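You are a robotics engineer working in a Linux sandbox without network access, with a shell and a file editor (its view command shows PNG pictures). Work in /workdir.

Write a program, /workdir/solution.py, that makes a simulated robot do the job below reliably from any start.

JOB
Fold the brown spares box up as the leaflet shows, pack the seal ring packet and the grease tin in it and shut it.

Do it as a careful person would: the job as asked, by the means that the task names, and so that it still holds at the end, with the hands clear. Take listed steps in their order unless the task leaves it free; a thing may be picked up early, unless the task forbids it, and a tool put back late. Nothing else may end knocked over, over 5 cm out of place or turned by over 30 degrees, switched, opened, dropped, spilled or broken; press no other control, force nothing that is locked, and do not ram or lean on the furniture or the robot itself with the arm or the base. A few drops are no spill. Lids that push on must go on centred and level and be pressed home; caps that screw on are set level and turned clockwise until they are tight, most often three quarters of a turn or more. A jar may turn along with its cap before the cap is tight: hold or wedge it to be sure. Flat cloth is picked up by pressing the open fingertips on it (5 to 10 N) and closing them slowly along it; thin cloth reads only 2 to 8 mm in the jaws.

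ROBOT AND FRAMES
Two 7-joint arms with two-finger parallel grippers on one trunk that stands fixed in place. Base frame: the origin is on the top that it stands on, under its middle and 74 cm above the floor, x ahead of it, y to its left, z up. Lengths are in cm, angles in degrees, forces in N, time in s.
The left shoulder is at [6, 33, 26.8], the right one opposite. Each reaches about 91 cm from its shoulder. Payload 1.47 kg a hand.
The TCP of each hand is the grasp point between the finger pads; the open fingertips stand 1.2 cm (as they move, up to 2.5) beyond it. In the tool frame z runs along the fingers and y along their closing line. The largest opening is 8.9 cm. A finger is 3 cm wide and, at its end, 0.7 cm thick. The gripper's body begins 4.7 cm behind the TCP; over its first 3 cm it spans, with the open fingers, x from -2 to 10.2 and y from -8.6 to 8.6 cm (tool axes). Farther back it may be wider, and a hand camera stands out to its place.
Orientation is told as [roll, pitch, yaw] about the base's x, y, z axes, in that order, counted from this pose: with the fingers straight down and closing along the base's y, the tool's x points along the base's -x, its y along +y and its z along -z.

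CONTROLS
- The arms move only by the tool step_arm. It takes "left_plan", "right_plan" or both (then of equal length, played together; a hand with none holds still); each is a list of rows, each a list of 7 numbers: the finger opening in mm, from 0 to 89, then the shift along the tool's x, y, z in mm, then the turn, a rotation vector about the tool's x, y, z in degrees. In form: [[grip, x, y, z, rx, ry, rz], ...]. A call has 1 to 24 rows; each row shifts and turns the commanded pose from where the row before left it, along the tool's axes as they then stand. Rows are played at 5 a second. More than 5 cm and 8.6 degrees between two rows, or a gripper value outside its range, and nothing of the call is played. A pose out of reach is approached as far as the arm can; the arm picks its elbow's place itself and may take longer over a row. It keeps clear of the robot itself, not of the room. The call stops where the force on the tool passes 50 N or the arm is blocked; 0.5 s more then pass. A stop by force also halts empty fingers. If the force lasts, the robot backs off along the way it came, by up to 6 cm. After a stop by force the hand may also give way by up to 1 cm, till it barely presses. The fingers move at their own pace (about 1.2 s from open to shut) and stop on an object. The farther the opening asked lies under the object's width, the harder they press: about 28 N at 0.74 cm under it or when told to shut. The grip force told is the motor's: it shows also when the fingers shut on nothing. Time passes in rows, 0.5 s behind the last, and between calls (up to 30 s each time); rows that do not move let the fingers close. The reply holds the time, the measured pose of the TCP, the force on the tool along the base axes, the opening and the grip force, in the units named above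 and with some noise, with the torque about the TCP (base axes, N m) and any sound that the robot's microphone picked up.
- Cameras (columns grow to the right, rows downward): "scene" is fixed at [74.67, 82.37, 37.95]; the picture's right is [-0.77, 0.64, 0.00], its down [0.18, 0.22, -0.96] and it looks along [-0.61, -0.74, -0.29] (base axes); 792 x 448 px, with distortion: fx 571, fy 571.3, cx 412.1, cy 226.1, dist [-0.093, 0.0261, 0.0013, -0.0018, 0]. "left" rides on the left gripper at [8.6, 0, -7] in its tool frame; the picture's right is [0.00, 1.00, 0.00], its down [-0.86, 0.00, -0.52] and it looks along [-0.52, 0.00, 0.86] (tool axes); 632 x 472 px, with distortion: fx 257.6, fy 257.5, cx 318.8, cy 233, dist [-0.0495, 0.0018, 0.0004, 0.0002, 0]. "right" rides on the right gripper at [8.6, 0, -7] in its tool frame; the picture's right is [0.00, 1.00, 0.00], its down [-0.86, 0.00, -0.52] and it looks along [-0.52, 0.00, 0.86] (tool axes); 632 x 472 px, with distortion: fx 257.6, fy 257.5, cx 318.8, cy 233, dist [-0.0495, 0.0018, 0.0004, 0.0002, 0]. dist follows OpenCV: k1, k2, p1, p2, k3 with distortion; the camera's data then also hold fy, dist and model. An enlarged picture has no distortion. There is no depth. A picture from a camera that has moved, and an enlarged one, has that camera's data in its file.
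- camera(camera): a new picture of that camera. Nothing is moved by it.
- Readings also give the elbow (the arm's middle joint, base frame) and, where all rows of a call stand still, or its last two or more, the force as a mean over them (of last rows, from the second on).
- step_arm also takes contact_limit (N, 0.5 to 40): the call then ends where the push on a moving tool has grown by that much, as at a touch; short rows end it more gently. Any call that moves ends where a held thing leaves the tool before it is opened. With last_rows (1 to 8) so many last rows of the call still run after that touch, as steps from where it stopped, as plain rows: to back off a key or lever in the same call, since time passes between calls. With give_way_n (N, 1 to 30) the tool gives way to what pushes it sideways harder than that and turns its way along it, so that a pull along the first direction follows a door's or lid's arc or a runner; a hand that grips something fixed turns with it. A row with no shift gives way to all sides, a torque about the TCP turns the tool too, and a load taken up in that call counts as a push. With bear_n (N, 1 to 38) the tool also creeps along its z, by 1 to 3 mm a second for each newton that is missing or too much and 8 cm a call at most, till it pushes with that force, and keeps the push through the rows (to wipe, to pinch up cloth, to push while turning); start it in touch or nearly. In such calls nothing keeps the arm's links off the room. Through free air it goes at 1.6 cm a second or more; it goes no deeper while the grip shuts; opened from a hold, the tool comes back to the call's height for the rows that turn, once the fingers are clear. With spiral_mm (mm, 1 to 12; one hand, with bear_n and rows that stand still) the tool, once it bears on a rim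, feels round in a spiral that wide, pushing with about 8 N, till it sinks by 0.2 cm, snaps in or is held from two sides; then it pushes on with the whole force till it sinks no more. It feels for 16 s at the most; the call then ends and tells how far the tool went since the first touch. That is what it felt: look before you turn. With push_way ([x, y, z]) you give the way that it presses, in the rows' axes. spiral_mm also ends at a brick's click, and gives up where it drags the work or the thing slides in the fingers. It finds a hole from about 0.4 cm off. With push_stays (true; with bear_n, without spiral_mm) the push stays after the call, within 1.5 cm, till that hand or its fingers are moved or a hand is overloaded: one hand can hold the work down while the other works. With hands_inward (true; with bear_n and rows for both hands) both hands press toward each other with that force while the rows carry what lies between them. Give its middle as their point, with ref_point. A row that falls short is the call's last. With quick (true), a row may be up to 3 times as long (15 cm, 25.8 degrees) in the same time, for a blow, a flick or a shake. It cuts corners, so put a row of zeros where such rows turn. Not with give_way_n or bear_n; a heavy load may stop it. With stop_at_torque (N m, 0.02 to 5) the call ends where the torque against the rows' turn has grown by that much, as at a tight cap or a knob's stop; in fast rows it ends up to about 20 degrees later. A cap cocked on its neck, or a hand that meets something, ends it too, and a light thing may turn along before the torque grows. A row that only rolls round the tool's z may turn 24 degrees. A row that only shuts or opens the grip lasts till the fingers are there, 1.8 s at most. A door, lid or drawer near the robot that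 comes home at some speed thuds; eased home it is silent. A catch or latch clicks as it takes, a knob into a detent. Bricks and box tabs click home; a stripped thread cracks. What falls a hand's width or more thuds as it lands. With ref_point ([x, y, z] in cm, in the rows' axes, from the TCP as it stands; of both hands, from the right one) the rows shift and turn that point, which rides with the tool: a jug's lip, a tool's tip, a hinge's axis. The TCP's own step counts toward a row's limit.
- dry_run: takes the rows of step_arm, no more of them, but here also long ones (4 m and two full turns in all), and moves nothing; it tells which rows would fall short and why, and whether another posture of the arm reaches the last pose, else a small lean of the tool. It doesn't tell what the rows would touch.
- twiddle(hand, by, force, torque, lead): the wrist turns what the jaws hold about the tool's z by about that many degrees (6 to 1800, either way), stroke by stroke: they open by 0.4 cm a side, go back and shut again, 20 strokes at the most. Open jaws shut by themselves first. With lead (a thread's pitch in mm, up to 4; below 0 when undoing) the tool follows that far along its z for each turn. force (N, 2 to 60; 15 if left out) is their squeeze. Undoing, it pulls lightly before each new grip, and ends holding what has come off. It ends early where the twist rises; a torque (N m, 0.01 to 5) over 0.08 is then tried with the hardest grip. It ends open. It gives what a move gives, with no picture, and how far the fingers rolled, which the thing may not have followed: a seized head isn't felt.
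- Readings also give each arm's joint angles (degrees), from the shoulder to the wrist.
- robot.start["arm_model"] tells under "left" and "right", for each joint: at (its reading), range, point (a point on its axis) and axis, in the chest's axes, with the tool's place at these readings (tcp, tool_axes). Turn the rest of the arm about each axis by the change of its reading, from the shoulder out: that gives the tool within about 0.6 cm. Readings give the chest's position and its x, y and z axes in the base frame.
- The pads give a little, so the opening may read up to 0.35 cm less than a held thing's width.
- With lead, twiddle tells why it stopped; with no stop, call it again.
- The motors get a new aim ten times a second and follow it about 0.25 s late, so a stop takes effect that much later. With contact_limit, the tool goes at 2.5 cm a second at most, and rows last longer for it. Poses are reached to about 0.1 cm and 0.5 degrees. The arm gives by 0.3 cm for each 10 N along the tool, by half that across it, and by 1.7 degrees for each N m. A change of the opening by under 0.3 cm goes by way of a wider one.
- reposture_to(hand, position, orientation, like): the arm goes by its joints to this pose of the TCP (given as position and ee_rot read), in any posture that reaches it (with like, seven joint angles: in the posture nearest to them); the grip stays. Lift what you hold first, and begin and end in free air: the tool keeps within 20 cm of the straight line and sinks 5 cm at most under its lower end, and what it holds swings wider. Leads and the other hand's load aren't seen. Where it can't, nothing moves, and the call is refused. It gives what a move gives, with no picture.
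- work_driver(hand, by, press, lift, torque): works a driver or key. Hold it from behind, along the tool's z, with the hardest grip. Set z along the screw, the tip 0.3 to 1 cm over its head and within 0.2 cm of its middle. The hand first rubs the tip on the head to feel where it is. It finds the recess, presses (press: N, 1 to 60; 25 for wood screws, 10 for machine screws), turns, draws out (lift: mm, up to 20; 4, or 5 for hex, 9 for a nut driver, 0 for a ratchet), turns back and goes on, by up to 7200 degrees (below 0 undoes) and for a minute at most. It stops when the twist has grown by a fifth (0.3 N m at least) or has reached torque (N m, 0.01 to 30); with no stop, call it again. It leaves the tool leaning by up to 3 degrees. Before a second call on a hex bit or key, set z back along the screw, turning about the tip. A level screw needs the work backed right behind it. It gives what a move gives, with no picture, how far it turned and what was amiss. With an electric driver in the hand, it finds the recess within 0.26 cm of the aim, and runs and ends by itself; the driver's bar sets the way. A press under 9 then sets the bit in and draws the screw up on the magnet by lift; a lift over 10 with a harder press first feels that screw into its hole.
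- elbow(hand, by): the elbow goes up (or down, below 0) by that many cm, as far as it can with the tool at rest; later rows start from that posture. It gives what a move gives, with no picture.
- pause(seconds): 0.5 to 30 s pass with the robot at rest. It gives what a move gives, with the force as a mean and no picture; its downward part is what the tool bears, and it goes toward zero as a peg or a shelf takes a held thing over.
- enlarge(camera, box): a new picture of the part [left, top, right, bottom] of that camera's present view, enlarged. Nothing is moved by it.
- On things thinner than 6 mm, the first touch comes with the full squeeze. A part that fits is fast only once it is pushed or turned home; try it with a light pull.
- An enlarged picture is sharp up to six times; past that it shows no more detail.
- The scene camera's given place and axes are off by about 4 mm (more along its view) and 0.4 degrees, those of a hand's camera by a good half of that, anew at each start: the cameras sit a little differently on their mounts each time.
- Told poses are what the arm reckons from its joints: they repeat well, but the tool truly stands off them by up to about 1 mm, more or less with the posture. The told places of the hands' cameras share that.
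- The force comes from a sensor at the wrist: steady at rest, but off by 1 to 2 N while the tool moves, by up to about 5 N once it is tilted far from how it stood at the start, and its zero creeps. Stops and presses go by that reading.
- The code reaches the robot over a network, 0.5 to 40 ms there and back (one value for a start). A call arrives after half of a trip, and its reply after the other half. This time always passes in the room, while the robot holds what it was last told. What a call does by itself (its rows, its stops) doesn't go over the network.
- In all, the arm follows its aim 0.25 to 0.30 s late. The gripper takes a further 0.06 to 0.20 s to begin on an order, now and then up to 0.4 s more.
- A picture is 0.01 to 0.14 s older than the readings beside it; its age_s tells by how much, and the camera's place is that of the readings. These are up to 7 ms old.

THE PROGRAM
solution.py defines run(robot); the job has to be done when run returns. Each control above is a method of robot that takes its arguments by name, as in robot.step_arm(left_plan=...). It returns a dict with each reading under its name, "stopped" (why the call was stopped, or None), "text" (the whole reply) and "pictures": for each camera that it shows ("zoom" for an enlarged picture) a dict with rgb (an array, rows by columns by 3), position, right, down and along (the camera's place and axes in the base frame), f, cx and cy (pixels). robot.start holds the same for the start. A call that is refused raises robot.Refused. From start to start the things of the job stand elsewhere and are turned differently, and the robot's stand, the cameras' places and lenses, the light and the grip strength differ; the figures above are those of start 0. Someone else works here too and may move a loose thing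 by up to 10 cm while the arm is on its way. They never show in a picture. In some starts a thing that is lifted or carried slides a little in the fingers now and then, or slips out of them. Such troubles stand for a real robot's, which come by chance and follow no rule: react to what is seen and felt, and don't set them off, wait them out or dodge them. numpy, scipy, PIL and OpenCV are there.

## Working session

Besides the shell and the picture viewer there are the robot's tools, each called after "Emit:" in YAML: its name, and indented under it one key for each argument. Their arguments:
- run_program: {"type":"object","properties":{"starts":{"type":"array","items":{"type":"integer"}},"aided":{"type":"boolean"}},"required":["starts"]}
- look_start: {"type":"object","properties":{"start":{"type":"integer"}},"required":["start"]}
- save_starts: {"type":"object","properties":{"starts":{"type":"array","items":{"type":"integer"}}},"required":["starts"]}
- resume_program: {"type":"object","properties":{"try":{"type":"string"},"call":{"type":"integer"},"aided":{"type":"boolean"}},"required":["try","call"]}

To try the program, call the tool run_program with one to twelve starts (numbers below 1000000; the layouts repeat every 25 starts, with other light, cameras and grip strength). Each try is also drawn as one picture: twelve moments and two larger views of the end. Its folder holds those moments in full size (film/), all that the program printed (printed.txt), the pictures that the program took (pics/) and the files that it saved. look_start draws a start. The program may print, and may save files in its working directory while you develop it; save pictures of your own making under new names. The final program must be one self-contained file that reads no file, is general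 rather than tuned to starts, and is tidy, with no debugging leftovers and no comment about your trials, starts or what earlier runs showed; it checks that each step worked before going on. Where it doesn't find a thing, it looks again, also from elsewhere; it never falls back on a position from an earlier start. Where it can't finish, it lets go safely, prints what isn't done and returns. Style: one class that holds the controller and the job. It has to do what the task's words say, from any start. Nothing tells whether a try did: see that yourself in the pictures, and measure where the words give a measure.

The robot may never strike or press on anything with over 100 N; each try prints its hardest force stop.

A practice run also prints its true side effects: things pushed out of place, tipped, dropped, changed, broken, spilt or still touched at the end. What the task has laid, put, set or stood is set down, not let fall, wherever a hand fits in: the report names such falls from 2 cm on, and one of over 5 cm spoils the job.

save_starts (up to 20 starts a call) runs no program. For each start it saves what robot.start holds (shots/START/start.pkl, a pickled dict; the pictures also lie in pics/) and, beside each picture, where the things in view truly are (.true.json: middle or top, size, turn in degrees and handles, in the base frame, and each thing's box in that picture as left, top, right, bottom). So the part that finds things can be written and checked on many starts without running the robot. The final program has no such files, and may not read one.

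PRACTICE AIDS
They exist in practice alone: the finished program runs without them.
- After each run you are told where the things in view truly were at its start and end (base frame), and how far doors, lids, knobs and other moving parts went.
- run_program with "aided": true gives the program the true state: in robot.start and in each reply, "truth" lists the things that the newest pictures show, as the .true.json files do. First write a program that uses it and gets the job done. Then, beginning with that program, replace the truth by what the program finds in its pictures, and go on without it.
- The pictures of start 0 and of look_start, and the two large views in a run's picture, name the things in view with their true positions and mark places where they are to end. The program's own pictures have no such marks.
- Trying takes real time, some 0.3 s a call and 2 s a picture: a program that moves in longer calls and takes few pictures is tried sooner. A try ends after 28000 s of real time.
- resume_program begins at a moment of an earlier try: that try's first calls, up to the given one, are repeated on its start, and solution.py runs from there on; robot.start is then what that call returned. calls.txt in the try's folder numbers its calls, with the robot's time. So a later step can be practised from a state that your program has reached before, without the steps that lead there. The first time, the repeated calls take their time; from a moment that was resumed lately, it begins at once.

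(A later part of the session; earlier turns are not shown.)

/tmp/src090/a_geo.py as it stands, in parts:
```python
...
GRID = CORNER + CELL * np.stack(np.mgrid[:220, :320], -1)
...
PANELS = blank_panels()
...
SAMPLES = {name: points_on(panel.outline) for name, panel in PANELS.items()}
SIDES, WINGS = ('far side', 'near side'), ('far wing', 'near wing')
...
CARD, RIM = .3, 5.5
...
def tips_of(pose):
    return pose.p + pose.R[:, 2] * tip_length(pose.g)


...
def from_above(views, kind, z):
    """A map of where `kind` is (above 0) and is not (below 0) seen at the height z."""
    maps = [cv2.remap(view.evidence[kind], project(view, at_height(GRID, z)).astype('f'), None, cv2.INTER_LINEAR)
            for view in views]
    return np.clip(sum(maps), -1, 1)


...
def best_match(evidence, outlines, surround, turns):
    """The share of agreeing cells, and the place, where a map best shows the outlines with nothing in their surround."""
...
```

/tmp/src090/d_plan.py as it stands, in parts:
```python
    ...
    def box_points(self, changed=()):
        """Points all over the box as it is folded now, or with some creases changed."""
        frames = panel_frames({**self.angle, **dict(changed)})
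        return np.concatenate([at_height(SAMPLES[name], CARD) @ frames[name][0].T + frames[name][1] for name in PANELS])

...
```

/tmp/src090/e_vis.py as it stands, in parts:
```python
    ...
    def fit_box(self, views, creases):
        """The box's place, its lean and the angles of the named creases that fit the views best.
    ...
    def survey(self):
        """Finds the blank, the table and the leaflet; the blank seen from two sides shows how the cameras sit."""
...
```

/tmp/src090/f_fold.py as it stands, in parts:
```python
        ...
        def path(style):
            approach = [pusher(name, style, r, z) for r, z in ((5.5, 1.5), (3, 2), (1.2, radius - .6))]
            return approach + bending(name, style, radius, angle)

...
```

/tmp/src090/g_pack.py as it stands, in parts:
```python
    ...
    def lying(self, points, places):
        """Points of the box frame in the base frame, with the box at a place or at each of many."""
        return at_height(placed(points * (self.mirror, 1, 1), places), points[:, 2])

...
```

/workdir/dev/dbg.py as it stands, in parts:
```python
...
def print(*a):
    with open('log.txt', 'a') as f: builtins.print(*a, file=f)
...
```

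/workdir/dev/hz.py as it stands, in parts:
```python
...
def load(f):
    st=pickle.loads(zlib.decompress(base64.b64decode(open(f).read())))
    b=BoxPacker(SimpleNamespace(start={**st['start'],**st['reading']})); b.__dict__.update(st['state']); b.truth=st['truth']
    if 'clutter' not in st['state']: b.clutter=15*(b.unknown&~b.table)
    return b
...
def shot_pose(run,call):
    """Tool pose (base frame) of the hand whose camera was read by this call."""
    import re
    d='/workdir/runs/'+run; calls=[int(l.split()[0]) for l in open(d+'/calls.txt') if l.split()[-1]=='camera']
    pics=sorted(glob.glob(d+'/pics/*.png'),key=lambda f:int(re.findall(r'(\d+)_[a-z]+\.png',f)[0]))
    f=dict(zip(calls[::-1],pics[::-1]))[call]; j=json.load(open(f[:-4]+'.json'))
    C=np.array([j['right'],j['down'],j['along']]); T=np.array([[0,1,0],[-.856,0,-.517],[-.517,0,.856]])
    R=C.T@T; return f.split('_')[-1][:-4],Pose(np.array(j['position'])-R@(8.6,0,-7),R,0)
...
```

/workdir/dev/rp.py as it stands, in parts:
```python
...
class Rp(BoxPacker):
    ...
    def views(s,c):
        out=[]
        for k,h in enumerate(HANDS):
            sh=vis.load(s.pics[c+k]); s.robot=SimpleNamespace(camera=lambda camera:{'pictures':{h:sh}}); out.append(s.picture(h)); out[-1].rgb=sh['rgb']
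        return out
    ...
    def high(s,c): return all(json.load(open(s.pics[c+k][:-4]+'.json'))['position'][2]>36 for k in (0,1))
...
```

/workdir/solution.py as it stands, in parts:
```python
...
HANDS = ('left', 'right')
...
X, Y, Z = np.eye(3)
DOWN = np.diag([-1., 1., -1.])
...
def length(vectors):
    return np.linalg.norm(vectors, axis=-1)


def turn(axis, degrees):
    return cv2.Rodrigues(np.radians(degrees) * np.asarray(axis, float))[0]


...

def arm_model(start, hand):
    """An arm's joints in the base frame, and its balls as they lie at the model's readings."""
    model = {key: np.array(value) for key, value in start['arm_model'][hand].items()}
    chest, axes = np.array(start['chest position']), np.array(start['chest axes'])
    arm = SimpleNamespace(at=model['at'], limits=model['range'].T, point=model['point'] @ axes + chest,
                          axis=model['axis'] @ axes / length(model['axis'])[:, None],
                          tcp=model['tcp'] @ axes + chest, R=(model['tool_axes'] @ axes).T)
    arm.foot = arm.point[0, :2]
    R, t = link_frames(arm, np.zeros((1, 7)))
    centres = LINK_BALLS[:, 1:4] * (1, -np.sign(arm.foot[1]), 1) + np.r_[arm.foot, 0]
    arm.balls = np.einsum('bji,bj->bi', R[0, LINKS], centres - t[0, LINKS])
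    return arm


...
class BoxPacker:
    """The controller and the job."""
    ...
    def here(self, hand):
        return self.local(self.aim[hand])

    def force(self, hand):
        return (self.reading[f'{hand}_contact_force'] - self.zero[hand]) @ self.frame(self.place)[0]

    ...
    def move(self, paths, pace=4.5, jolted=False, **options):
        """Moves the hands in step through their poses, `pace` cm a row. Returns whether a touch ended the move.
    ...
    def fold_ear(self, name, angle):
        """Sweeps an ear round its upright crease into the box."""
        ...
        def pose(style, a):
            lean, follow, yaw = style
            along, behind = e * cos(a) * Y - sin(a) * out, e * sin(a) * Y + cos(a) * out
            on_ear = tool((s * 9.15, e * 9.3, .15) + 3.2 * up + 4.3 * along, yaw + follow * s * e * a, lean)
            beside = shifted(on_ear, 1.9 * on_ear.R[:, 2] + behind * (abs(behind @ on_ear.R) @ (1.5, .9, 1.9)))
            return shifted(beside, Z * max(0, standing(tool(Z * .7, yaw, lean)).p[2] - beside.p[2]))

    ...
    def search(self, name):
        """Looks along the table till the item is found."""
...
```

View /tmp/a.png

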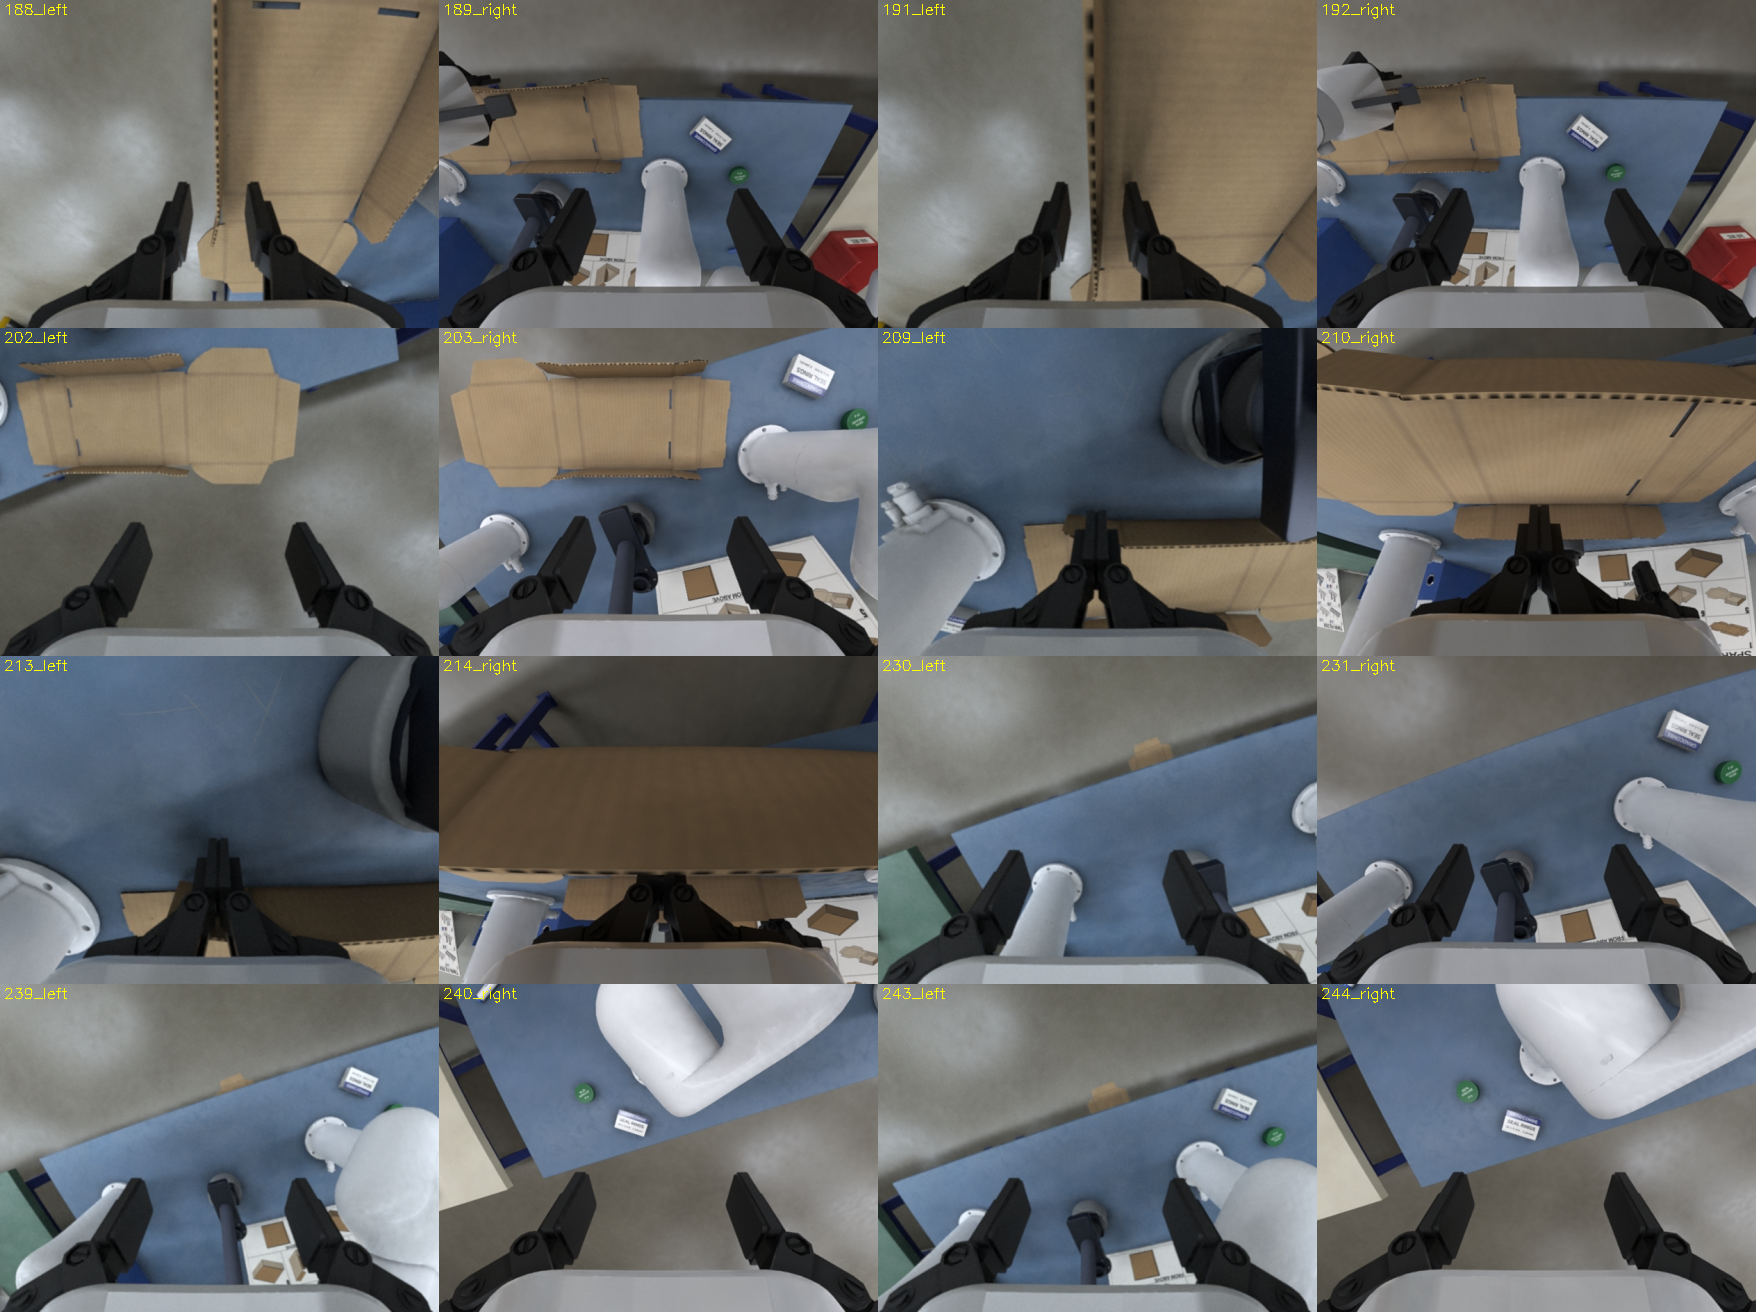

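View /workdir/runs/090_start190/film.png

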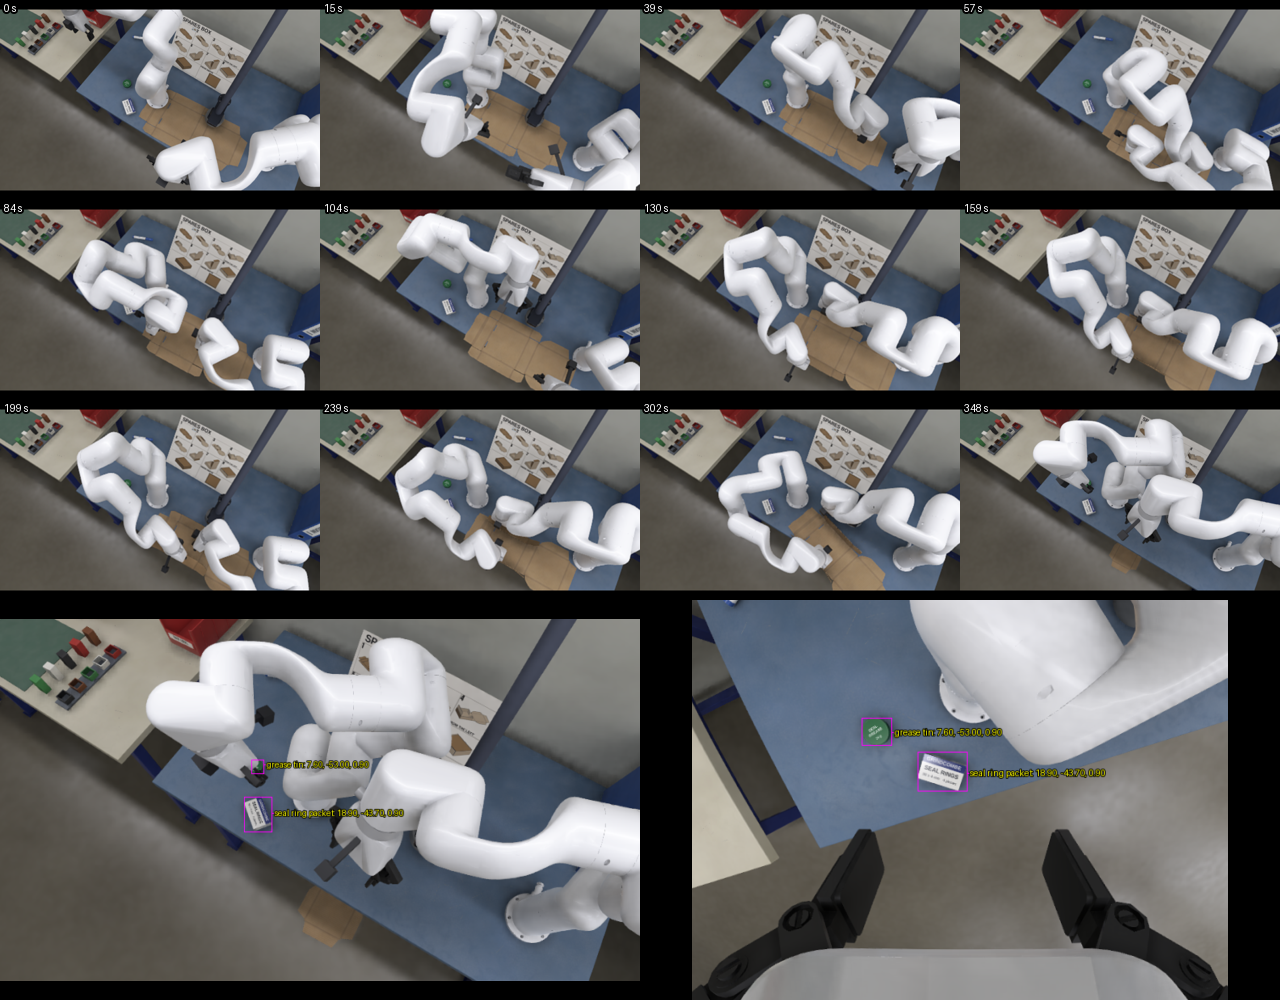

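```bash
cd /workdir; cat > /tmp/t.py <<'EOF'
import sys; sys.path.insert(0,'/workdir/dev')
from rp import *
b=Rp('090_start190'); b.survey(); print(b.place,GRID[b.table].min(0),GRID[b.table].max(0))
A={n:cv2.contourArea(p.outline.astype('f')) for n,p in PANELS.items()}
print('com',sum(A[n]*SAMPLES[n].mean(0) for n in A)/sum(A.values()), b.box_points().mean(0))
for c in b.queue:
    if c>180: break
    if b.high(c):
        vs=b.views(c)
        sh,b.place=best_match(from_above(vs,'card',CARD),[p.outline for n,p in PANELS.items() if c<80 or 'side' not in n and ' ear' not in n],[],range(-40,40,2))
        b.place,b.angle=b.fit_box(vs,SIDES); print(c,b.place,[round(b.angle[n]) for n in SIDES],'com',b.lying(b.box_points(),b.place).mean(0))
    else:
        P=[shot_pose('090_start190',c+k)[1] for k in (0,1)]; print(c,'   tips',*[tips_of(p) for p in P],*[p.R[:,2] for p in P])
EOF
python3 /tmp/t.py; cat src/d_plan.py
```

```text
[ 11.2 -15.6   2.1] [-36.5 -77. ] [27. 53.]
com [-0.1  7.6] [-0.   7.4  0.3]
26    tips [ 15.4 -20.4   8.3] [10.3  6.4  8.2] [ 0.  0. -1.] [ 0.  0. -1.]
29    tips [ 15.4 -20.4   0.9] [10.3  6.4  0.8] [ 0.  0. -1.] [-0. -0. -1.]
41 [18.5 -8.4  2.9] [2, 2] com [18.1 -1.   0.3]
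50    tips [18.2 -0.4  8.4] [ 23.1 -22.1   8.2] [-0.  0. -1.] [ 0.  0. -1.]
53    tips [18.1 -0.4  0.9] [ 23.1 -22.2   0.8] [ 0. -0. -1.] [ 0. -0. -1.]
64 [20.5 -6.2  2.4] [1, 2] com [20.2  1.1  0.3]
71    tips [  4.  -14.3   8. ] [ 37.6 -13.    7.9] [-0.1  0.  -1. ] [ 0.1  0.  -1. ]
74    tips [  4.  -14.4   0.7] [ 37.6 -13.    0.6] [-0.1 -0.  -1. ] [ 0.1 -0.  -1. ]
97 [20.7 -6.2  1.4] [53, 1] com [20.4  1.2  0.5]
106    tips [18.7 -2.3  7.7] [36.9 -5.7  7.4] [ 0.2 -0.2 -1. ] [-0.   0.3 -1. ]
109    tips [18.6 -2.2  1.3] [36.8 -5.7  2.1] [ 0.2 -0.2 -1. ] [-0.   0.3 -1. ]
124 [20.4 -6.1  1.2] [82, 54] com [20.1  1.2  0.8]
131    tips [  4.9 -14.    7.5] [22.7 -9.1  7.9] [-0.  0. -1.] [-0.4 -0.  -0.9]
134    tips [  4.8 -14.    2.1] [22.7 -9.1  1.4] [ 0. -0. -1.] [-0.4 -0.  -0.9]
150 [20.9 -6.2  2. ] [86, 81] com [20.6  1.2  0.8]
155    tips [30.1 -2.8  8.3] [ 27.  -31.9  30.7] [-0.  0. -1.] [ 0.  0. -1.]
158    tips [30.1 -2.7  1.9] [ 27.  -31.9  31.2] [ 0. -0. -1.] [-0. -0. -1.]
168 [ 21.   -6.  -18.1] [84, 84] com [23.3  1.   0.8]
175    tips [  4.3 -13.    7.9] [23.8 -3.7  7.8] [-0.1  0.  -1. ] [-0.4  0.1 -0.9]
178    tips [  4.3 -13.1   1.6] [23.8 -3.7  1.3] [-0.1  0.  -1. ] [-0.4  0.1 -0.9]
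    # ---- Planning ----

    def heights(self, without):
        """A map of the heights of all that stands on the table, but for the box and the named items."""
        feet = np.min([length(GRID - arm.foot) for arm in self.arm.values()], 0)
        items = {name: covered([placed(ITEMS[name], place)]) for name, place in self.items.items() if place is not None}
        doubtful = (feet > 20) & np.all([distance_to(item) > 9 for item in items.values()], 0)
        height = np.maximum(self.clutter * doubtful, 1.5 * (feet < FLANGE))
        for name in items.keys() - set(without):
            height[items[name]] = ITEM_HEIGHT + 1
        if self.leaflet is not None:
            board = covered([placed(LEAFLET, self.leaflet)])
            height[covered([placed(LEAFLET_FOOT, self.leaflet)])] = 1
            height[board] = .5 + LEAFLET_SLOPE * (GRID[board] - self.leaflet[:2]) @ turn(Z, self.leaflet[2])[:2, 1]
            if sin(self.leaflet[2]) < 0:  # the leaflet stands ahead of the robot, so a wall may be behind it
                height[GRID[..., 0] > GRID[self.table][:, 0].max() - 2] = len(LEVELS)
        return height

    def box_points(self, changed=()):
        """Points all over the box as it is folded now, or with some creases changed."""
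        frames = panel_frames({**self.angle, **dict(changed)})
        return np.concatenate([at_height(SAMPLES[name], CARD) @ frames[name][0].T + frames[name][1] for name in PANELS])

    def raised_points(self, creases=()):
        """Points all over the card that stands off the table, now or while the named creases are folded on."""
        points = np.concatenate([self.box_points({name: max(angle, self.angle[name]) for name in creases})
                                 for angle in (20, 55, 90, 130)[:4 if creases else 1]])
        return np.unique(np.r_[points[points[:, 2] > 3 * CARD].round(1), [-RIM * Z]], axis=0)

    def posts(self):
        """Where the robot stands on the table: (x, y, radius). Flat card slips under these, raised card doesn't."""
        return np.array([(0, 0, POLE_FOOT)] + [(*arm.foot, FLANGE) for arm in self.arm.values()])

    def off_posts(self, points):
        return np.min([length(points[..., :2] - (x, y)) - radius for x, y, radius in self.posts()], 0)

    def map_room(self, without=()):
        """Maps what a working hand has to keep off (room) and what a travelling one has to (airspace)."""
        height, (axes, origin) = self.heights(without), self.frame(self.place)
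        self.room = distance_field(height)
        rocked = [zip(SEESAW, angles) for angles in ((40, 0), (0, 20), (0, 45)) if 'back wall' in self.creased]
        box = np.concatenate([self.box_points(changed) for changed in [(), *rocked]]) @ axes.T + origin
        np.maximum.at(height, cells(box), box[:, 2] + 1)
        self.airspace = distance_field(np.maximum(height, RIM + 1))

    def hover(self, pose):
        """The lowest pose straight above the given one from which the hand is free to travel."""
        balls = hand_balls(pose.g) @ pose.R.T + pose.p + LEVELS[:, None, None] * Z
        free = (free_around(self.airspace, balls) - RADII[HAND]).min(1) > 2.7
        return shifted(pose, Z * free.argmax())

    def candidates(self, hand, ways, seeds=36):
        """The best few postures in which an arm can follow each way, with their room and their balls on the way."""
        arm, fixed = self.arm[hand], np.r_[POLE_BALLS, self.body(OTHER[hand])[COLUMN]]
        paths = [[self.world(pose) for pose in way.path] for way in ways]
        stages = list(zip(*([self.hover(path[0]), *path, self.hover(path[-1])] for path in paths)))
        which = np.repeat(range(len(ways)), seeds)
        q = self.random.uniform(*arm.limits * .8, (len(which), 7))
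        q[::seeds] = self.posture(hand)
        room, track = np.full(len(q), AMPLE), np.zeros((len(q), 0, 8))
        tries = [sum(rows_needed(way.path[0], pose, 1, 8) == 1 for who, pose in self.tried if who == hand) for way in ways]
        reluctance = .5 * (np.arange(len(ways)) / len(ways) + tries)
        for k, stage in enumerate(stages):
            legs = list(zip(stages[max(0, k - 1)], stage))
            count = max(rows_needed(*leg, 5, 20) for leg in legs)
            for poses in zip(*(between(*leg, count) for leg in legs)):
                p, R, opening = (np.array(values)[which] for values in zip(*poses))
                before, (q, miss) = q, solve(arm, p, R, q, 3 if k else 22)
                room = np.min([room, clearance(arm, q, opening, self.room if k else self.airspace, fixed).min(1),
                               6 - 2000 * miss, 12 - abs(q - before).max(1) / 4 * bool(k)], 0)
            track = np.concatenate([track, np.c_[q, opening][:, None]], 1)
            room[~elbow_up(arm, track[:, 0, :7])] = -9
            cost = abs(track[:, 0, :7] - self.posture(hand)).sum(1) / 1000 + reluctance[which]
            keep = distinct(which, q, room - cost, 6 if k == len(stages) - 1 else 14)
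            which, q, room, track, cost = (values[keep[room[keep] > -1]] for values in (which, q, room, track, cost))
        balls = np.stack([arm_balls(arm, stage[:, :7], stage[:, 7]) for stage in track.transpose(1, 0, 2)], 1)
        return [Part(hand, *ways[which[i]], track[i, :1, :7], room[i], cost[i], balls[i]) for i in range(len(q))]

    def plan(self, roles):
        """Shares out two roles among the hands. Returns the least room on the way and a part for each role."""
        pairs = [(a.cost + b.cost + (a.key - b.key) ** 2, min(a.room, b.room), a, b) for hand in HANDS if all(roles)
                 for a, b in product(self.candidates(hand, roles[0]), self.candidates(OTHER[hand], roles[1]))]
        best, result = -5, (-9, None)
        for cost, room, a, b in sorted(pairs, key=lambda pair: pair[0] - pair[1]):
            if room - cost <= best:
                break
            stages = np.arange(max(len(a.balls), len(b.balls)) - 1)
            balls_a, balls_b = (part.balls[np.r_[np.minimum(stages, len(part.balls) - 2), -1]] for part in (a, b))
            room = min(room, gap(balls_a, RADII, balls_b, RADII).min() - .5)
            if room - cost > best:
                best, result = room - cost, (room, (a, b))
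        return result

    def route(self, hand, start, goal, other, direct):
        """Postures that take an arm from start to goal by straight joint moves while the other one stands at `other`."""
        arm, others, ends = self.arm[hand], np.r_[POLE_BALLS, self.body(OTHER[hand], other)], np.r_[start, goal]
        room = partial(clearance, arm, opening=self.aim[hand].g, field=self.airspace, others=others)
        at_ends, shares = room(ends), np.linspace(0, 1, 22)[:, None]

        def spare(q):
            """The room beyond what is needed. Near an end that is tight itself, less is needed."""
            near_ends = (at_ends - .5 + abs(q[:, None] - ends).max(2, keepdims=True) / 25).min(1)
            return (room(q) - np.minimum(TRAVEL_ROOM, near_ends)).min(1)

        def free(a, b):
            q = (a[:, None] * (1 - shares) + b[:, None] * shares).reshape(-1, 7)
            p = tool_of(arm, link_frames(arm, q))[0].reshape(-1, len(shares), 3)
            straight = length(p - p[:, :1] * (1 - shares) - p[:, -1:] * shares) < 17
            level = p[..., 2] > p[:, [0, -1], 2].min(1, keepdims=True) - 4
            return (straight & level & (spare(q) > 0).reshape(level.shape)).all(1)

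        if at_ends[1].min() < -1:
            return None
        if direct and free(start, goal)[0]:
            return [(hand, goal)]
        trees = [start], [goal]  # the ways that lead out from either end
        for spread in 15, 25, 40, 25, 60, 25, 40, 25, 60, 25:
            a, b = (self.random.choice([way[-1] for way in tree], 2000) for tree in trees)
            stops = self.random.normal(a + (b - a) * self.random.uniform(-.5, 1.5, (len(a), 1)).clip(0, 1), spread)
            p, R = tool_of(arm, link_frames(arm, stops))
            stops = stops[(abs(p - (24, 0, 37)) < (26, 55, 27)).all(1) & (R[:, 2, 2] < 0) & elbow_up(arm, stops)]
            stops = stops[spare(stops) > .5][:80]
            for tree in trees:
                tips = np.array([way[-1] for way in tree])
                nearest = (abs(stops[:, None] - tips).max(2) + [25 * len(way) for way in tree]).argmin(1)
                tree += [np.r_[tree[nearest[k]], [stops[k]]] for k in np.flatnonzero(free(tips[nearest], stops))]
            pairs = sorted(product(*trees), key=lambda pair: abs(pair[0][-1] - pair[1][-1]).max())[:100]
            joined = free(*np.array([(a[-1], b[-1]) for a, b in pairs]).transpose(1, 0, 2))
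            ways = [np.r_[a, b[::-1]] for (a, b), fits in zip(pairs, joined) if fits and len(a) + len(b) > 2]
            if ways:
                way = min(ways, key=lambda way: np.sqrt(abs(np.diff(way, axis=0)).max(1)).sum())
                return [(hand, posture) for posture in way[1:, None]]
        return None

    def itinerary(self, goals, direct):
        """The joint moves that bring both arms to their goals, one after the other; one may first have to make way."""
        orders = goals, goals[::-1]
        aside = ([(part.hand, part.posture), *order] for order in orders for part in
                 sorted(self.candidates(order[1][0], self.idle()), key=lambda part: part.cost - part.room)[:8:2])
        for order in chain(orders, aside):
            now, moves = {hand: self.posture(hand) for hand in HANDS}, []
            for hand, goal in order:
                leg = self.route(hand, now[hand], goal, now[OTHER[hand]], direct)
                if leg is None:
                    break
                now[hand], moves = goal, moves + leg
            else:
                return moves
        return []

    def travel(self, parts, direct):
        """Brings the arms into the parts' postures. Returns whether they got there."""
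        if any(abs(self.aim[part.hand].g - part.path[0].g) > 3 for part in parts):
            self.move({part.hand: [self.here(part.hand)._replace(g=part.path[0].g)] for part in parts})
        for hand, posture in self.itinerary([(part.hand, part.posture) for part in parts], direct):
            if abs(self.posture(hand) - posture).max() > 1:
                (p,), (R,) = tool_of(self.arm[hand], link_frames(self.arm[hand], posture))
                orientation = Rotation.from_matrix(R @ DOWN).as_euler('xyz', degrees=True)
                with suppress(self.robot.Refused):
                    self.reading = self.robot.reposture_to(hand=hand, position=p.tolist(), like=posture[0].tolist(),
                                                           orientation=orientation.tolist())
                self.take_bearings()
            if abs(self.posture(hand) - posture).max() > 12:
                return False
        return all(abs(self.posture(part.hand) - part.posture).max() <= 12 for part in parts)

    def engage(self, roles, parts=None):
        """Brings both hands to hover over the beginnings of their roles, and returns their parts."""
        for attempt in range(6):
            if attempt or parts is None:
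                parts = self.plan(roles)[1]
            self.tried += [(part.hand, part.path[0]) for part in parts or ()]
            if parts and self.travel(sorted(parts, key=lambda part: part.hand, reverse=attempt % 2), attempt < 2):
                return parts
        raise RuntimeError('the arms find no way there')

    def idle(self):
        """The role of a hand that keeps out of the way."""
        return [Way(None, [self.local(tool(np.array([27, y, 32]), yaw, opening=89))])
                for yaw in (180, 0, 90, -90) for y in (32, -32)]
```

```bash
cd /workdir; cat src/*.py > solution.py; cat >> solution.py <<'EOF'

def run(robot):
    np.set_printoptions(precision=1, suppress=True)
    def show(tag):
        T={}
        for cam in ('scene','right'):
            r=robot.camera(camera=cam); t=r.get('truth') or []
            for x in (t.get('things') if isinstance(t, dict) else t): T[x['name'].replace('brown spares box','').strip() or 'box']=x
        print(tag,{k:(x['centre'],x.get('yaw'),x.get('tilt'),x.get('now')) for k,x in T.items() if k in('box','inside','left front ear')})
    r=robot.start; print({k:v for k,v in r.items() if 'position' in k or 'force' in k}); show('start')
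    for k in range(4):
        plans={}
        for h in HANDS:
            R = Rotation.from_euler('xyz', r[f'{h}_ee_rot'], degrees=True).as_matrix() @ DOWN
            plans[h+'_plan']=[np.r_[0,20*Z@R,0,0,0].tolist()]
        r=robot.step_arm(**plans); show(k)
EOF
```

```text
(no output)
```

Emit:
resume_program:
  try: "090_start190"
  call: 187
  aided: true

```text
start 190: the program crashed; ended at 317 s after 2 calls; force stops 0; side effects: spares is still touched; picture: runs/091_start190/film.png
truly, at the start (base frame, cm): brown spares box middle [11.2, -15.7, 0.2], turned 2.0 degrees; seal ring packet middle [18.9, -43.7, 0.9], turned 54.0 degrees; brown spares box inside top [11.2, -15.5, 0.3], turned 2.0 degrees; grease tin middle [7.6, -53.0, 0.9], turned 102.0 degrees; brown spares box right back ear middle [22.5, -3.0, 0.2], turned to 0.0 degrees (shut 90.0, open 0.0); brown spares box right side middle [23.0, -15.2, 0.2], turned to 0.0 degrees (shut 90.0, open 0.0); brown spares box right lid wing middle [21.0, 9.2, 0.2], turned to 0.0 degrees (shut 90.0, open 0.0); brown spares box right front ear middle [23.5, -27.5, 0.2], turned to -0.0 degrees (shut 90.0, open 0.0); brown spares box back wall middle [10.7, -3.4, 0.2], turned to -0.0 degrees (shut 90.0, open 0.0); brown spares box lid middle [10.2, 8.4, 0.2], turned to 0.0 degrees (shut 90.0, open 0.0)
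truly, at the end (base frame, cm): brown spares box middle [25.2, -2.7, 0.2], turned -19.0 degrees; seal ring packet middle [18.9, -43.7, 0.9], turned 54.0 degrees; brown spares box inside top [25.2, -2.6, 0.3], turned -19.0 degrees; brown spares box left front ear middle [14.6, -11.1, 3.0], turned to 45.9 degrees (shut 90.0, open 0.0); brown spares box right side middle [34.1, -5.8, 2.8], turned to 84.5 degrees (shut 90.0, open 0.0); brown spares box left side middle [16.3, 0.3, 2.8], turned to 84.9 degrees (shut 90.0, open 0.0); brown spares box inner wall middle [19.2, -20.0, 0.3], turned to 0.8 degrees (shut 90.0, open 0.0); brown spares box wall top middle [20.1, -17.2, 0.2], turned to 1.3 degrees (shut 90.0, open 0.0); brown spares box front wall middle [21.1, -14.4, 0.2], turned to 0.0 degrees (shut 90.0, open 0.0); brown spares box back wall middle [29.2, 8.9, 0.2], turned to 0.0 degrees (shut 90.0, open 0.0); brown spares box right front ear middle [30.5, -17.5, 2.7], turned to -9.9 degrees (shut 90.0, open 0.0); brown spares box right back ear middle [38.5, 5.5, 2.7], turned to -9.9 degrees (shut 90.0, open 0.0); brown spares box left back ear middle [19.9, 12.0, 2.8], turned to -9.4 degrees (shut 90.0, open 0.0); brown spares box lid middle [33.1, 20.1, 0.2], turned to -0.0 degrees (shut 90.0, open 0.0); brown spares box right lid wing middle [43.4, 16.8, 0.2], turned to 0.2 degrees (shut 90.0, open 0.0); brown spares box left lid wing middle [23.0, 23.9, 0.2], turned to 0.3 degrees (shut 90.0, open 0.0)
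truly, parts that move: brown spares box right back ear turns from 90 (shut) to 0 (open) degrees: 0 at the start, -24.1 to 0.1 on the way, -9.9 at the end; brown spares box right side turns from 90 (shut) to 0 (open) degrees: 0 at the start, 0 to 145 on the way, 84.5 at the end; brown spares box right lid wing turns from 90 (shut) to 0 (open) degrees: 0 at the start, 0 to 0.2 on the way, 0.2 at the end; brown spares box right front ear turns from 90 (shut) to 0 (open) degrees: -0 at the start, -24.2 to -0 on the way, -9.9 at the end; brown spares box back wall turns from 90 (shut) to 0 (open) degrees: -0 at the start, -0.2 to 0.1 on the way, 0 at the end; brown spares box lid turns from 90 (shut) to 0 (open) degrees: 0 at the start, -0.1 to 0.2 on the way, -0 at the end; brown spares box lid flap turns from 90 (shut) to 0 (open) degrees: 0 at the start, 0 to 0.2 on the way, 0.1 at the end; brown spares box front wall turns from 90 (shut) to 0 (open) degrees: -0 at the start, -0.2 to 0.2 on the way, 0 at the end
{'left_position': [9.32, -16.59, 3.98], 'left_contact_force': [-0.4, 1.0, 1.1], 'left_grip_force': 22.7, 'right_position': [25.1, -3.98, 3.11], 'right_contact_force': [3.3, 3.2, 10.4], 'right_grip_force': 22.6, 'chest position': [0.0, 0.01, 26.81]}
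Traceback (most recent call last):
  File "solution.py", line 1672, in run
    r=robot.start; print({k:v for k,v in r.items() if 'position' in k or 'force' in k}); show('start')
                                                                                         ~~~~^^^^^^^^^
  File "solution.py", line 1671, in show
    print(tag,{k:(x['centre'],x.get('yaw'),x.get('tilt'),x.get('now')) for k,x in T.items() if k in('box','inside','left front ear')})
                  ~^^^^^^^^^^
KeyError: 'centre'
```

```bash
cd /workdir; cat src/*.py > solution.py; cat >> solution.py <<'EOF'

def run(robot):
    r=robot.start; print({k:v for k,v in r.items() if 'position' in k or 'force' in k})
    robot.camera(camera='right')
EOF
```

```text
(no output)
```

Emit:
resume_program:
  try: "090_start190"
  call: 183
  aided: true

```text
start 190: the program ran to its end; ended at 305 s after 1 calls; force stops 0; side effects: spares is still touched; picture: runs/092_start190/film.png
truly, at the start (base frame, cm): brown spares box middle [11.2, -15.7, 0.2], turned 2.0 degrees; seal ring packet middle [18.9, -43.7, 0.9], turned 54.0 degrees; brown spares box inside top [11.2, -15.5, 0.3], turned 2.0 degrees; grease tin middle [7.6, -53.0, 0.9], turned 102.0 degrees; brown spares box right back ear middle [22.5, -3.0, 0.2], turned to 0.0 degrees (shut 90.0, open 0.0); brown spares box right side middle [23.0, -15.2, 0.2], turned to 0.0 degrees (shut 90.0, open 0.0); brown spares box right lid wing middle [21.0, 9.2, 0.2], turned to 0.0 degrees (shut 90.0, open 0.0); brown spares box right front ear middle [23.5, -27.5, 0.2], turned to -0.0 degrees (shut 90.0, open 0.0); brown spares box back wall middle [10.7, -3.4, 0.2], turned to -0.0 degrees (shut 90.0, open 0.0);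 brown spares box lid middle [10.2, 8.4, 0.2], turned to 0.0 degrees (shut 90.0, open 0.0)
truly, at the end (base frame, cm): brown spares box middle [20.9, -6.1, 0.2], turned -18.0 degrees; seal ring packet middle [18.9, -43.7, 0.9], turned 54.0 degrees; brown spares box inside top [21.0, -5.9, 0.3], turned -18.0 degrees; brown spares box left front ear middle [7.8, -14.7, 2.8], turned to -9.4 degrees (shut 90.0, open 0.0); brown spares box right side middle [29.9, -9.0, 2.8], turned to 84.9 degrees (shut 90.0, open 0.0); brown spares box back wall middle [24.8, 5.6, 0.2], turned to 0.1 degrees (shut 90.0, open 0.0); brown spares box right back ear middle [34.1, 2.4, 2.7], turned to -9.9 degrees (shut 90.0, open 0.0); brown spares box left side middle [12.0, -3.2, 2.8], turned to 84.5 degrees (shut 90.0, open 0.0); brown spares box front wall middle [17.1, -17.8, 0.2], turned to 0.2 degrees (shut 90.0, open 0.0); brown spares box wall top middle [16.2, -20.7, 0.2], turned to 0.2 degrees (shut 90.0, open 0.0); brown spares box inner wall middle [15.3, -23.5, 0.2], turned to -0.0 degrees (shut 90.0, open 0.0); brown spares box left back ear middle [15.3, 8.6, 2.7], turned to -9.4 degrees (shut 90.0, open 0.0); brown spares box right front ear middle [26.6, -20.8, 2.7], turned to -9.9 degrees (shut 90.0, open 0.0); brown spares box lid middle [28.4, 16.8, 0.2], turned to -0.0 degrees (shut 90.0, open 0.0); brown spares box right lid wing middle [38.8, 13.8, 0.2], turned to 0.2 degrees (shut 90.0, open 0.0); brown spares box left lid wing middle [18.3, 20.5, 0.2], turned to 0.3 degrees (shut 90.0, open 0.0)
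truly, parts that move: brown spares box right back ear turns from 90 (shut) to 0 (open) degrees: 0 at the start, -24.1 to 0.1 on the way, -9.9 at the end; brown spares box right side turns from 90 (shut) to 0 (open) degrees: 0 at the start, 0 to 145 on the way, 84.9 at the end; brown spares box right lid wing turns from 90 (shut) to 0 (open) degrees: 0 at the start, 0 to 0.2 on the way, 0.2 at the end; brown spares box right front ear turns from 90 (shut) to 0 (open) degrees: -0 at the start, -24.2 to -0 on the way, -9.9 at the end; brown spares box back wall turns from 90 (shut) to 0 (open) degrees: -0 at the start, -0.2 to 0.1 on the way, 0.1 at the end; brown spares box lid turns from 90 (shut) to 0 (open) degrees: 0 at the start, -0.1 to 0.2 on the way, -0 at the end; brown spares box lid flap turns from 90 (shut) to 0 (open) degrees: 0 at the start, 0 to 0.2 on the way, 0.1 at the end; brown spares box front wall turns from 90 (shut) to 0 (open) degrees: -0 at the start, -0.2 to 0.2 on the way, 0.2 at the end
{'left_position': [4.51, -13.2, 3.97], 'left_contact_force': [-0.2, 0.5, 1.1], 'left_grip_force': 22.7, 'right_position': [24.8, -4.08, 3.11], 'right_contact_force': [-1.1, 0.5, 12.3], 'right_grip_force': 22.6, 'chest position': [0.0, 0.01, 26.81]}
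```

```bash
cd /workdir; python3 - <<'EOF'
import pickle,glob
st=pickle.load(open('shots/15/start.pkl','rb'))
src=''.join(open(f).read() for f in sorted(glob.glob('src/*.py')))
src+='''
AM=%r
def run(robot):
    np.set_printoptions(precision=1, suppress=True)
    robot.start.setdefault('arm_model',AM)
    b=BoxPacker(robot); b.place=np.array([21,-6,-18.1]); b.angle.update(dict.fromkeys(SIDES,84))
    g=b.fold_ear('near front ear',153); ways=next(g)[0]; h=b.here('left')
    w=min(ways,key=lambda w:length(w.path[0].p-h.p)+abs(w.path[0].R-h.R).sum()*3); print(w.style,w.path[0].p-h.p)
    pose=g.gi_frame.f_locals['pose']
    for a in g.gi_frame.f_locals['sweep'][1:]:
        b.move({'left':[pose(w.style,a)]},1); t=b.reading.get('truth') or []
        T={x['name'].replace('brown spares box','').strip() or 'box':x for x in (t.get('things') if isinstance(t, dict) else t)}
        print(round(a),b.force('left'),b.force('right'),T.get('box',{}).get('centre'),T.get('box',{}).get('yaw'),T.get('left front ear',{}).get('now'),T.get('left side',{}).get('now'))
'''%st['arm_model']
open('solution.py','w').write(src.replace('array(','np.array(').replace('np.np.','np.').replace('np.asnp.array','np.asarray'))
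EOF
python3 -m py_compile solution.py
```

```text
(no output)
```

Emit:
resume_program:
  try: "090_start190"
  call: 183
  aided: true

```text
start 190: the program ran to its end; ended at 317 s after 12 calls; force stops 0; side effects: spares is still touched; spares left front ear is still touched; picture: runs/093_start190/film.png
truly, at the start (base frame, cm): brown spares box middle [11.2, -15.7, 0.2], turned 2.0 degrees; seal ring packet middle [18.9, -43.7, 0.9], turned 54.0 degrees; brown spares box inside top [11.2, -15.5, 0.3], turned 2.0 degrees; grease tin middle [7.6, -53.0, 0.9], turned 102.0 degrees; brown spares box right back ear middle [22.5, -3.0, 0.2], turned to 0.0 degrees (shut 90.0, open 0.0); brown spares box right side middle [23.0, -15.2, 0.2], turned to 0.0 degrees (shut 90.0, open 0.0); brown spares box right lid wing middle [21.0, 9.2, 0.2], turned to 0.0 degrees (shut 90.0, open 0.0); brown spares box right front ear middle [23.5, -27.5, 0.2], turned to -0.0 degrees (shut 90.0, open 0.0); brown spares box back wall middle [10.7, -3.4, 0.2], turned to -0.0 degrees (shut 90.0, open 0.0); brown spares box lid middle [10.2, 8.4, 0.2], turned to 0.0 degrees (shut 90.0, open 0.0)
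truly, at the end (base frame, cm): brown spares box middle [25.1, -2.8, 0.2], turned -19.0 degrees; seal ring packet middle [18.9, -43.7, 0.9], turned 54.0 degrees; brown spares box inside top [25.2, -2.6, 0.3], turned -19.0 degrees; brown spares box left front ear middle [16.1, -9.8, 2.9], turned to 86.2 degrees (shut 90.0, open 0.0); brown spares box right side middle [34.0, -5.8, 2.8], turned to 84.5 degrees (shut 90.0, open 0.0); brown spares box front wall middle [21.2, -14.5, 0.2], turned to 0.0 degrees (shut 90.0, open 0.0); brown spares box left side middle [16.3, 0.1, 2.8], turned to 88.2 degrees (shut 90.0, open 0.0); brown spares box wall top middle [20.2, -17.3, 0.2], turned to 1.3 degrees (shut 90.0, open 0.0); brown spares box inner wall middle [19.3, -20.1, 0.3], turned to 0.6 degrees (shut 90.0, open 0.0); brown spares box back wall middle [29.0, 8.9, 0.2], turned to 0.0 degrees (shut 90.0, open 0.0); brown spares box right back ear middle [38.4, 5.6, 2.7], turned to -9.9 degrees (shut 90.0, open 0.0); brown spares box left back ear middle [19.8, 11.9, 2.8], turned to -9.4 degrees (shut 90.0, open 0.0); brown spares box lid middle [32.8, 20.1, 0.2], turned to -0.0 degrees (shut 90.0, open 0.0); brown spares box right lid wing middle [43.1, 17.0, 0.2], turned to 0.2 degrees (shut 90.0, open 0.0); brown spares box left lid wing middle [22.6, 23.8, 0.2], turned to 0.3 degrees (shut 90.0, open 0.0); brown spares box lid flap middle [36.4, 30.8, 0.2], turned to 0.1 degrees (shut 90.0, open 0.0)
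truly, parts that move: brown spares box right back ear turns from 90 (shut) to 0 (open) degrees: 0 at the start, -9.9 to 0 on the way, -9.9 at the end; brown spares box right side turns from 90 (shut) to 0 (open) degrees: 0 at the start, 0 to 84.9 on the way, 84.5 at the end; brown spares box right lid wing turns from 90 (shut) to 0 (open) degrees: 0 at the start, 0 to 0.2 on the way, 0.2 at the end; brown spares box right front ear turns from 90 (shut) to 0 (open) degrees: -0 at the start, -0 to -0 on the way, -0 at the end; brown spares box back wall turns from 90 (shut) to 0 (open) degrees: -0 at the start, -0 to 1.1 on the way, 0 at the end; brown spares box lid turns from 90 (shut) to 0 (open) degrees: 0 at the start, -0.1 to 0 on the way, -0 at the end; brown spares box left front ear turns from 90 (shut) to 0 (open) degrees: -9.4 at the start, -9.4 to 86.2 on the way, 86.2 at the end; brown spares box left side turns from 90 (shut) to 0 (open) degrees: 84.5 at the start, 84.5 to 98.1 on the way, 88.2 at the end
((np.float64(8.0), 0), 0, 180) [ 0.1 -0.  -0.5]
-15 [-0.   0.7  1.3] [-0.9  0.4 12. ] [20.9, -6.1, 0.2] -18.0 -9.4 84.5
0 [-0.6  0.3  0.9] [-0.9  0.4 11.8] [20.9, -6.1, 0.2] -18.0 1.0 85.7
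16 [-1.   0.7  0.7] [-0.9  0.4 12. ] [20.9, -6.1, 0.2] -18.0 11.3 89.8
31 [-2.1  0.5  1. ] [-0.3  0.4 11.8] [21.0, -6.1, 0.2] -18.0 17.8 96.1
46 [-3.9 -4.2  1.1] [ 2.9  1.4 11.3] [21.3, -6.3, 0.2] -16.0 20.3 98.1
62 [-5.2 -6.7  2.3] [ 4.3  4.3 11.2] [21.6, -6.2, 0.3] -14.0 32.5 97.8
77 [-5.8 -9.8  2.8] [ 3.5  6.2 11.7] [22.3, -5.7, 0.3] -14.0 40.7 97.6
92 [ -6.  -10.3   2.6] [ 3.2  6.6 12.2] [23.3, -4.7, 0.3] -15.0 42.7 96.7
107 [-6.5 -9.9  3. ] [ 3.4  6.6 12.1] [23.8, -4.1, 0.3] -15.0 43.6 96.1
122 [-5.9 -9.6  3.3] [ 3.5  6.2 11.7] [24.4, -3.6, 0.3] -16.0 44.5 95.2
138 [-4.3 -7.8  2.4] [ 2.9  5.2 10. ] [25.1, -2.9, 0.2] -18.0 46.2 92.7
153 [-0.2 -1.3  1.8] [ 2.4  4.7 10.1] [25.1, -2.8, 0.2] -19.0 86.2 88.2
```

```bash
cd /workdir; sed -i 's/3.2 \* up + 4.3 \* along/3.2 * up + np.interp(a, (40, 80), (5.3, 4.3)) * along/' solution.py; python3 - <<'EOF'
import glob,re,numpy as np
from collections import defaultdict
S=defaultdict(list)
for f in glob.glob('runs/0[678]*/log.txt'):
    L=open(f).read().split('\n')
    for i,l in enumerate(L):
        if l.startswith('FOLD THE') and l.endswith('EAR'):
            blk=[]
            for m in L[i+1:]:
                if m[:1].isupper(): break
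                blk.append(m)
            st=[m for m in blk if m.startswith('  room') and '((' in m]
            if not st: continue
            g=re.search(r"\('(.)', \(\((.*?)\), ([\d.]+), (\d+)\)",st[-1].replace('np.float64(','').replace('.0)','.0') if 'float64' in st[-1] else st[-1])
            if not g: continue
            F=[np.linalg.norm(np.array(x.split(),float)) for m in blk if m.startswith('     .') for x in re.findall(g[1]+r'\[(.*?)\]',m)]
            key=l.split()[2][0].lower()+l.split()[3][0]+'E'
            top=[int(x) for m in blk if m.startswith('     .') for x in re.findall(key+r'=(-?\d+)',m)]
            if F: S[(key,g[2])].append((max(F),max(top or [-1]),g[3],g[4]))
for k,v in sorted(S.items()):
    F=np.array([x[0] for x in v]); print(k,len(v),'F',np.percentile(F,(50,90,100)).round(1),'low',[x[1:] for x in v if 0<=x[1]<135])
EOF
```

```text
('fBE', '0, 0') 38 F [0.8 1.1 1.3] low []
('fBE', '12.0, 12.0') 10 F [0.5 0.8 0.9] low []
('fBE', '16.0, 0') 19 F [0.8 1.  1.2] low []
('fFE', '0, 0') 33 F [0.8 1.1 2.1] low []
('fFE', '12.0, -12.0') 3 F [0.5 0.9 0.9] low []
('fFE', '16.0, 0') 27 F [1.  1.5 3.4] low []
('nBE', '0, 0') 18 F [0.7 1.  1. ] low []
('nBE', '4.0, 12.0') 21 F [0.8 1.1 1.2] low []
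('nBE', '8.0, 0') 14 F [0.8 1.  1.3] low []
('nFE', '0, 0') 19 F [0.8 1.2 1.5] low []
('nFE', '4.0, -12.0') 7 F [0.8 1.3 1.3] low []
('nFE', '8.0, 0') 10 F [0.9 1.6 2.8] low []
```

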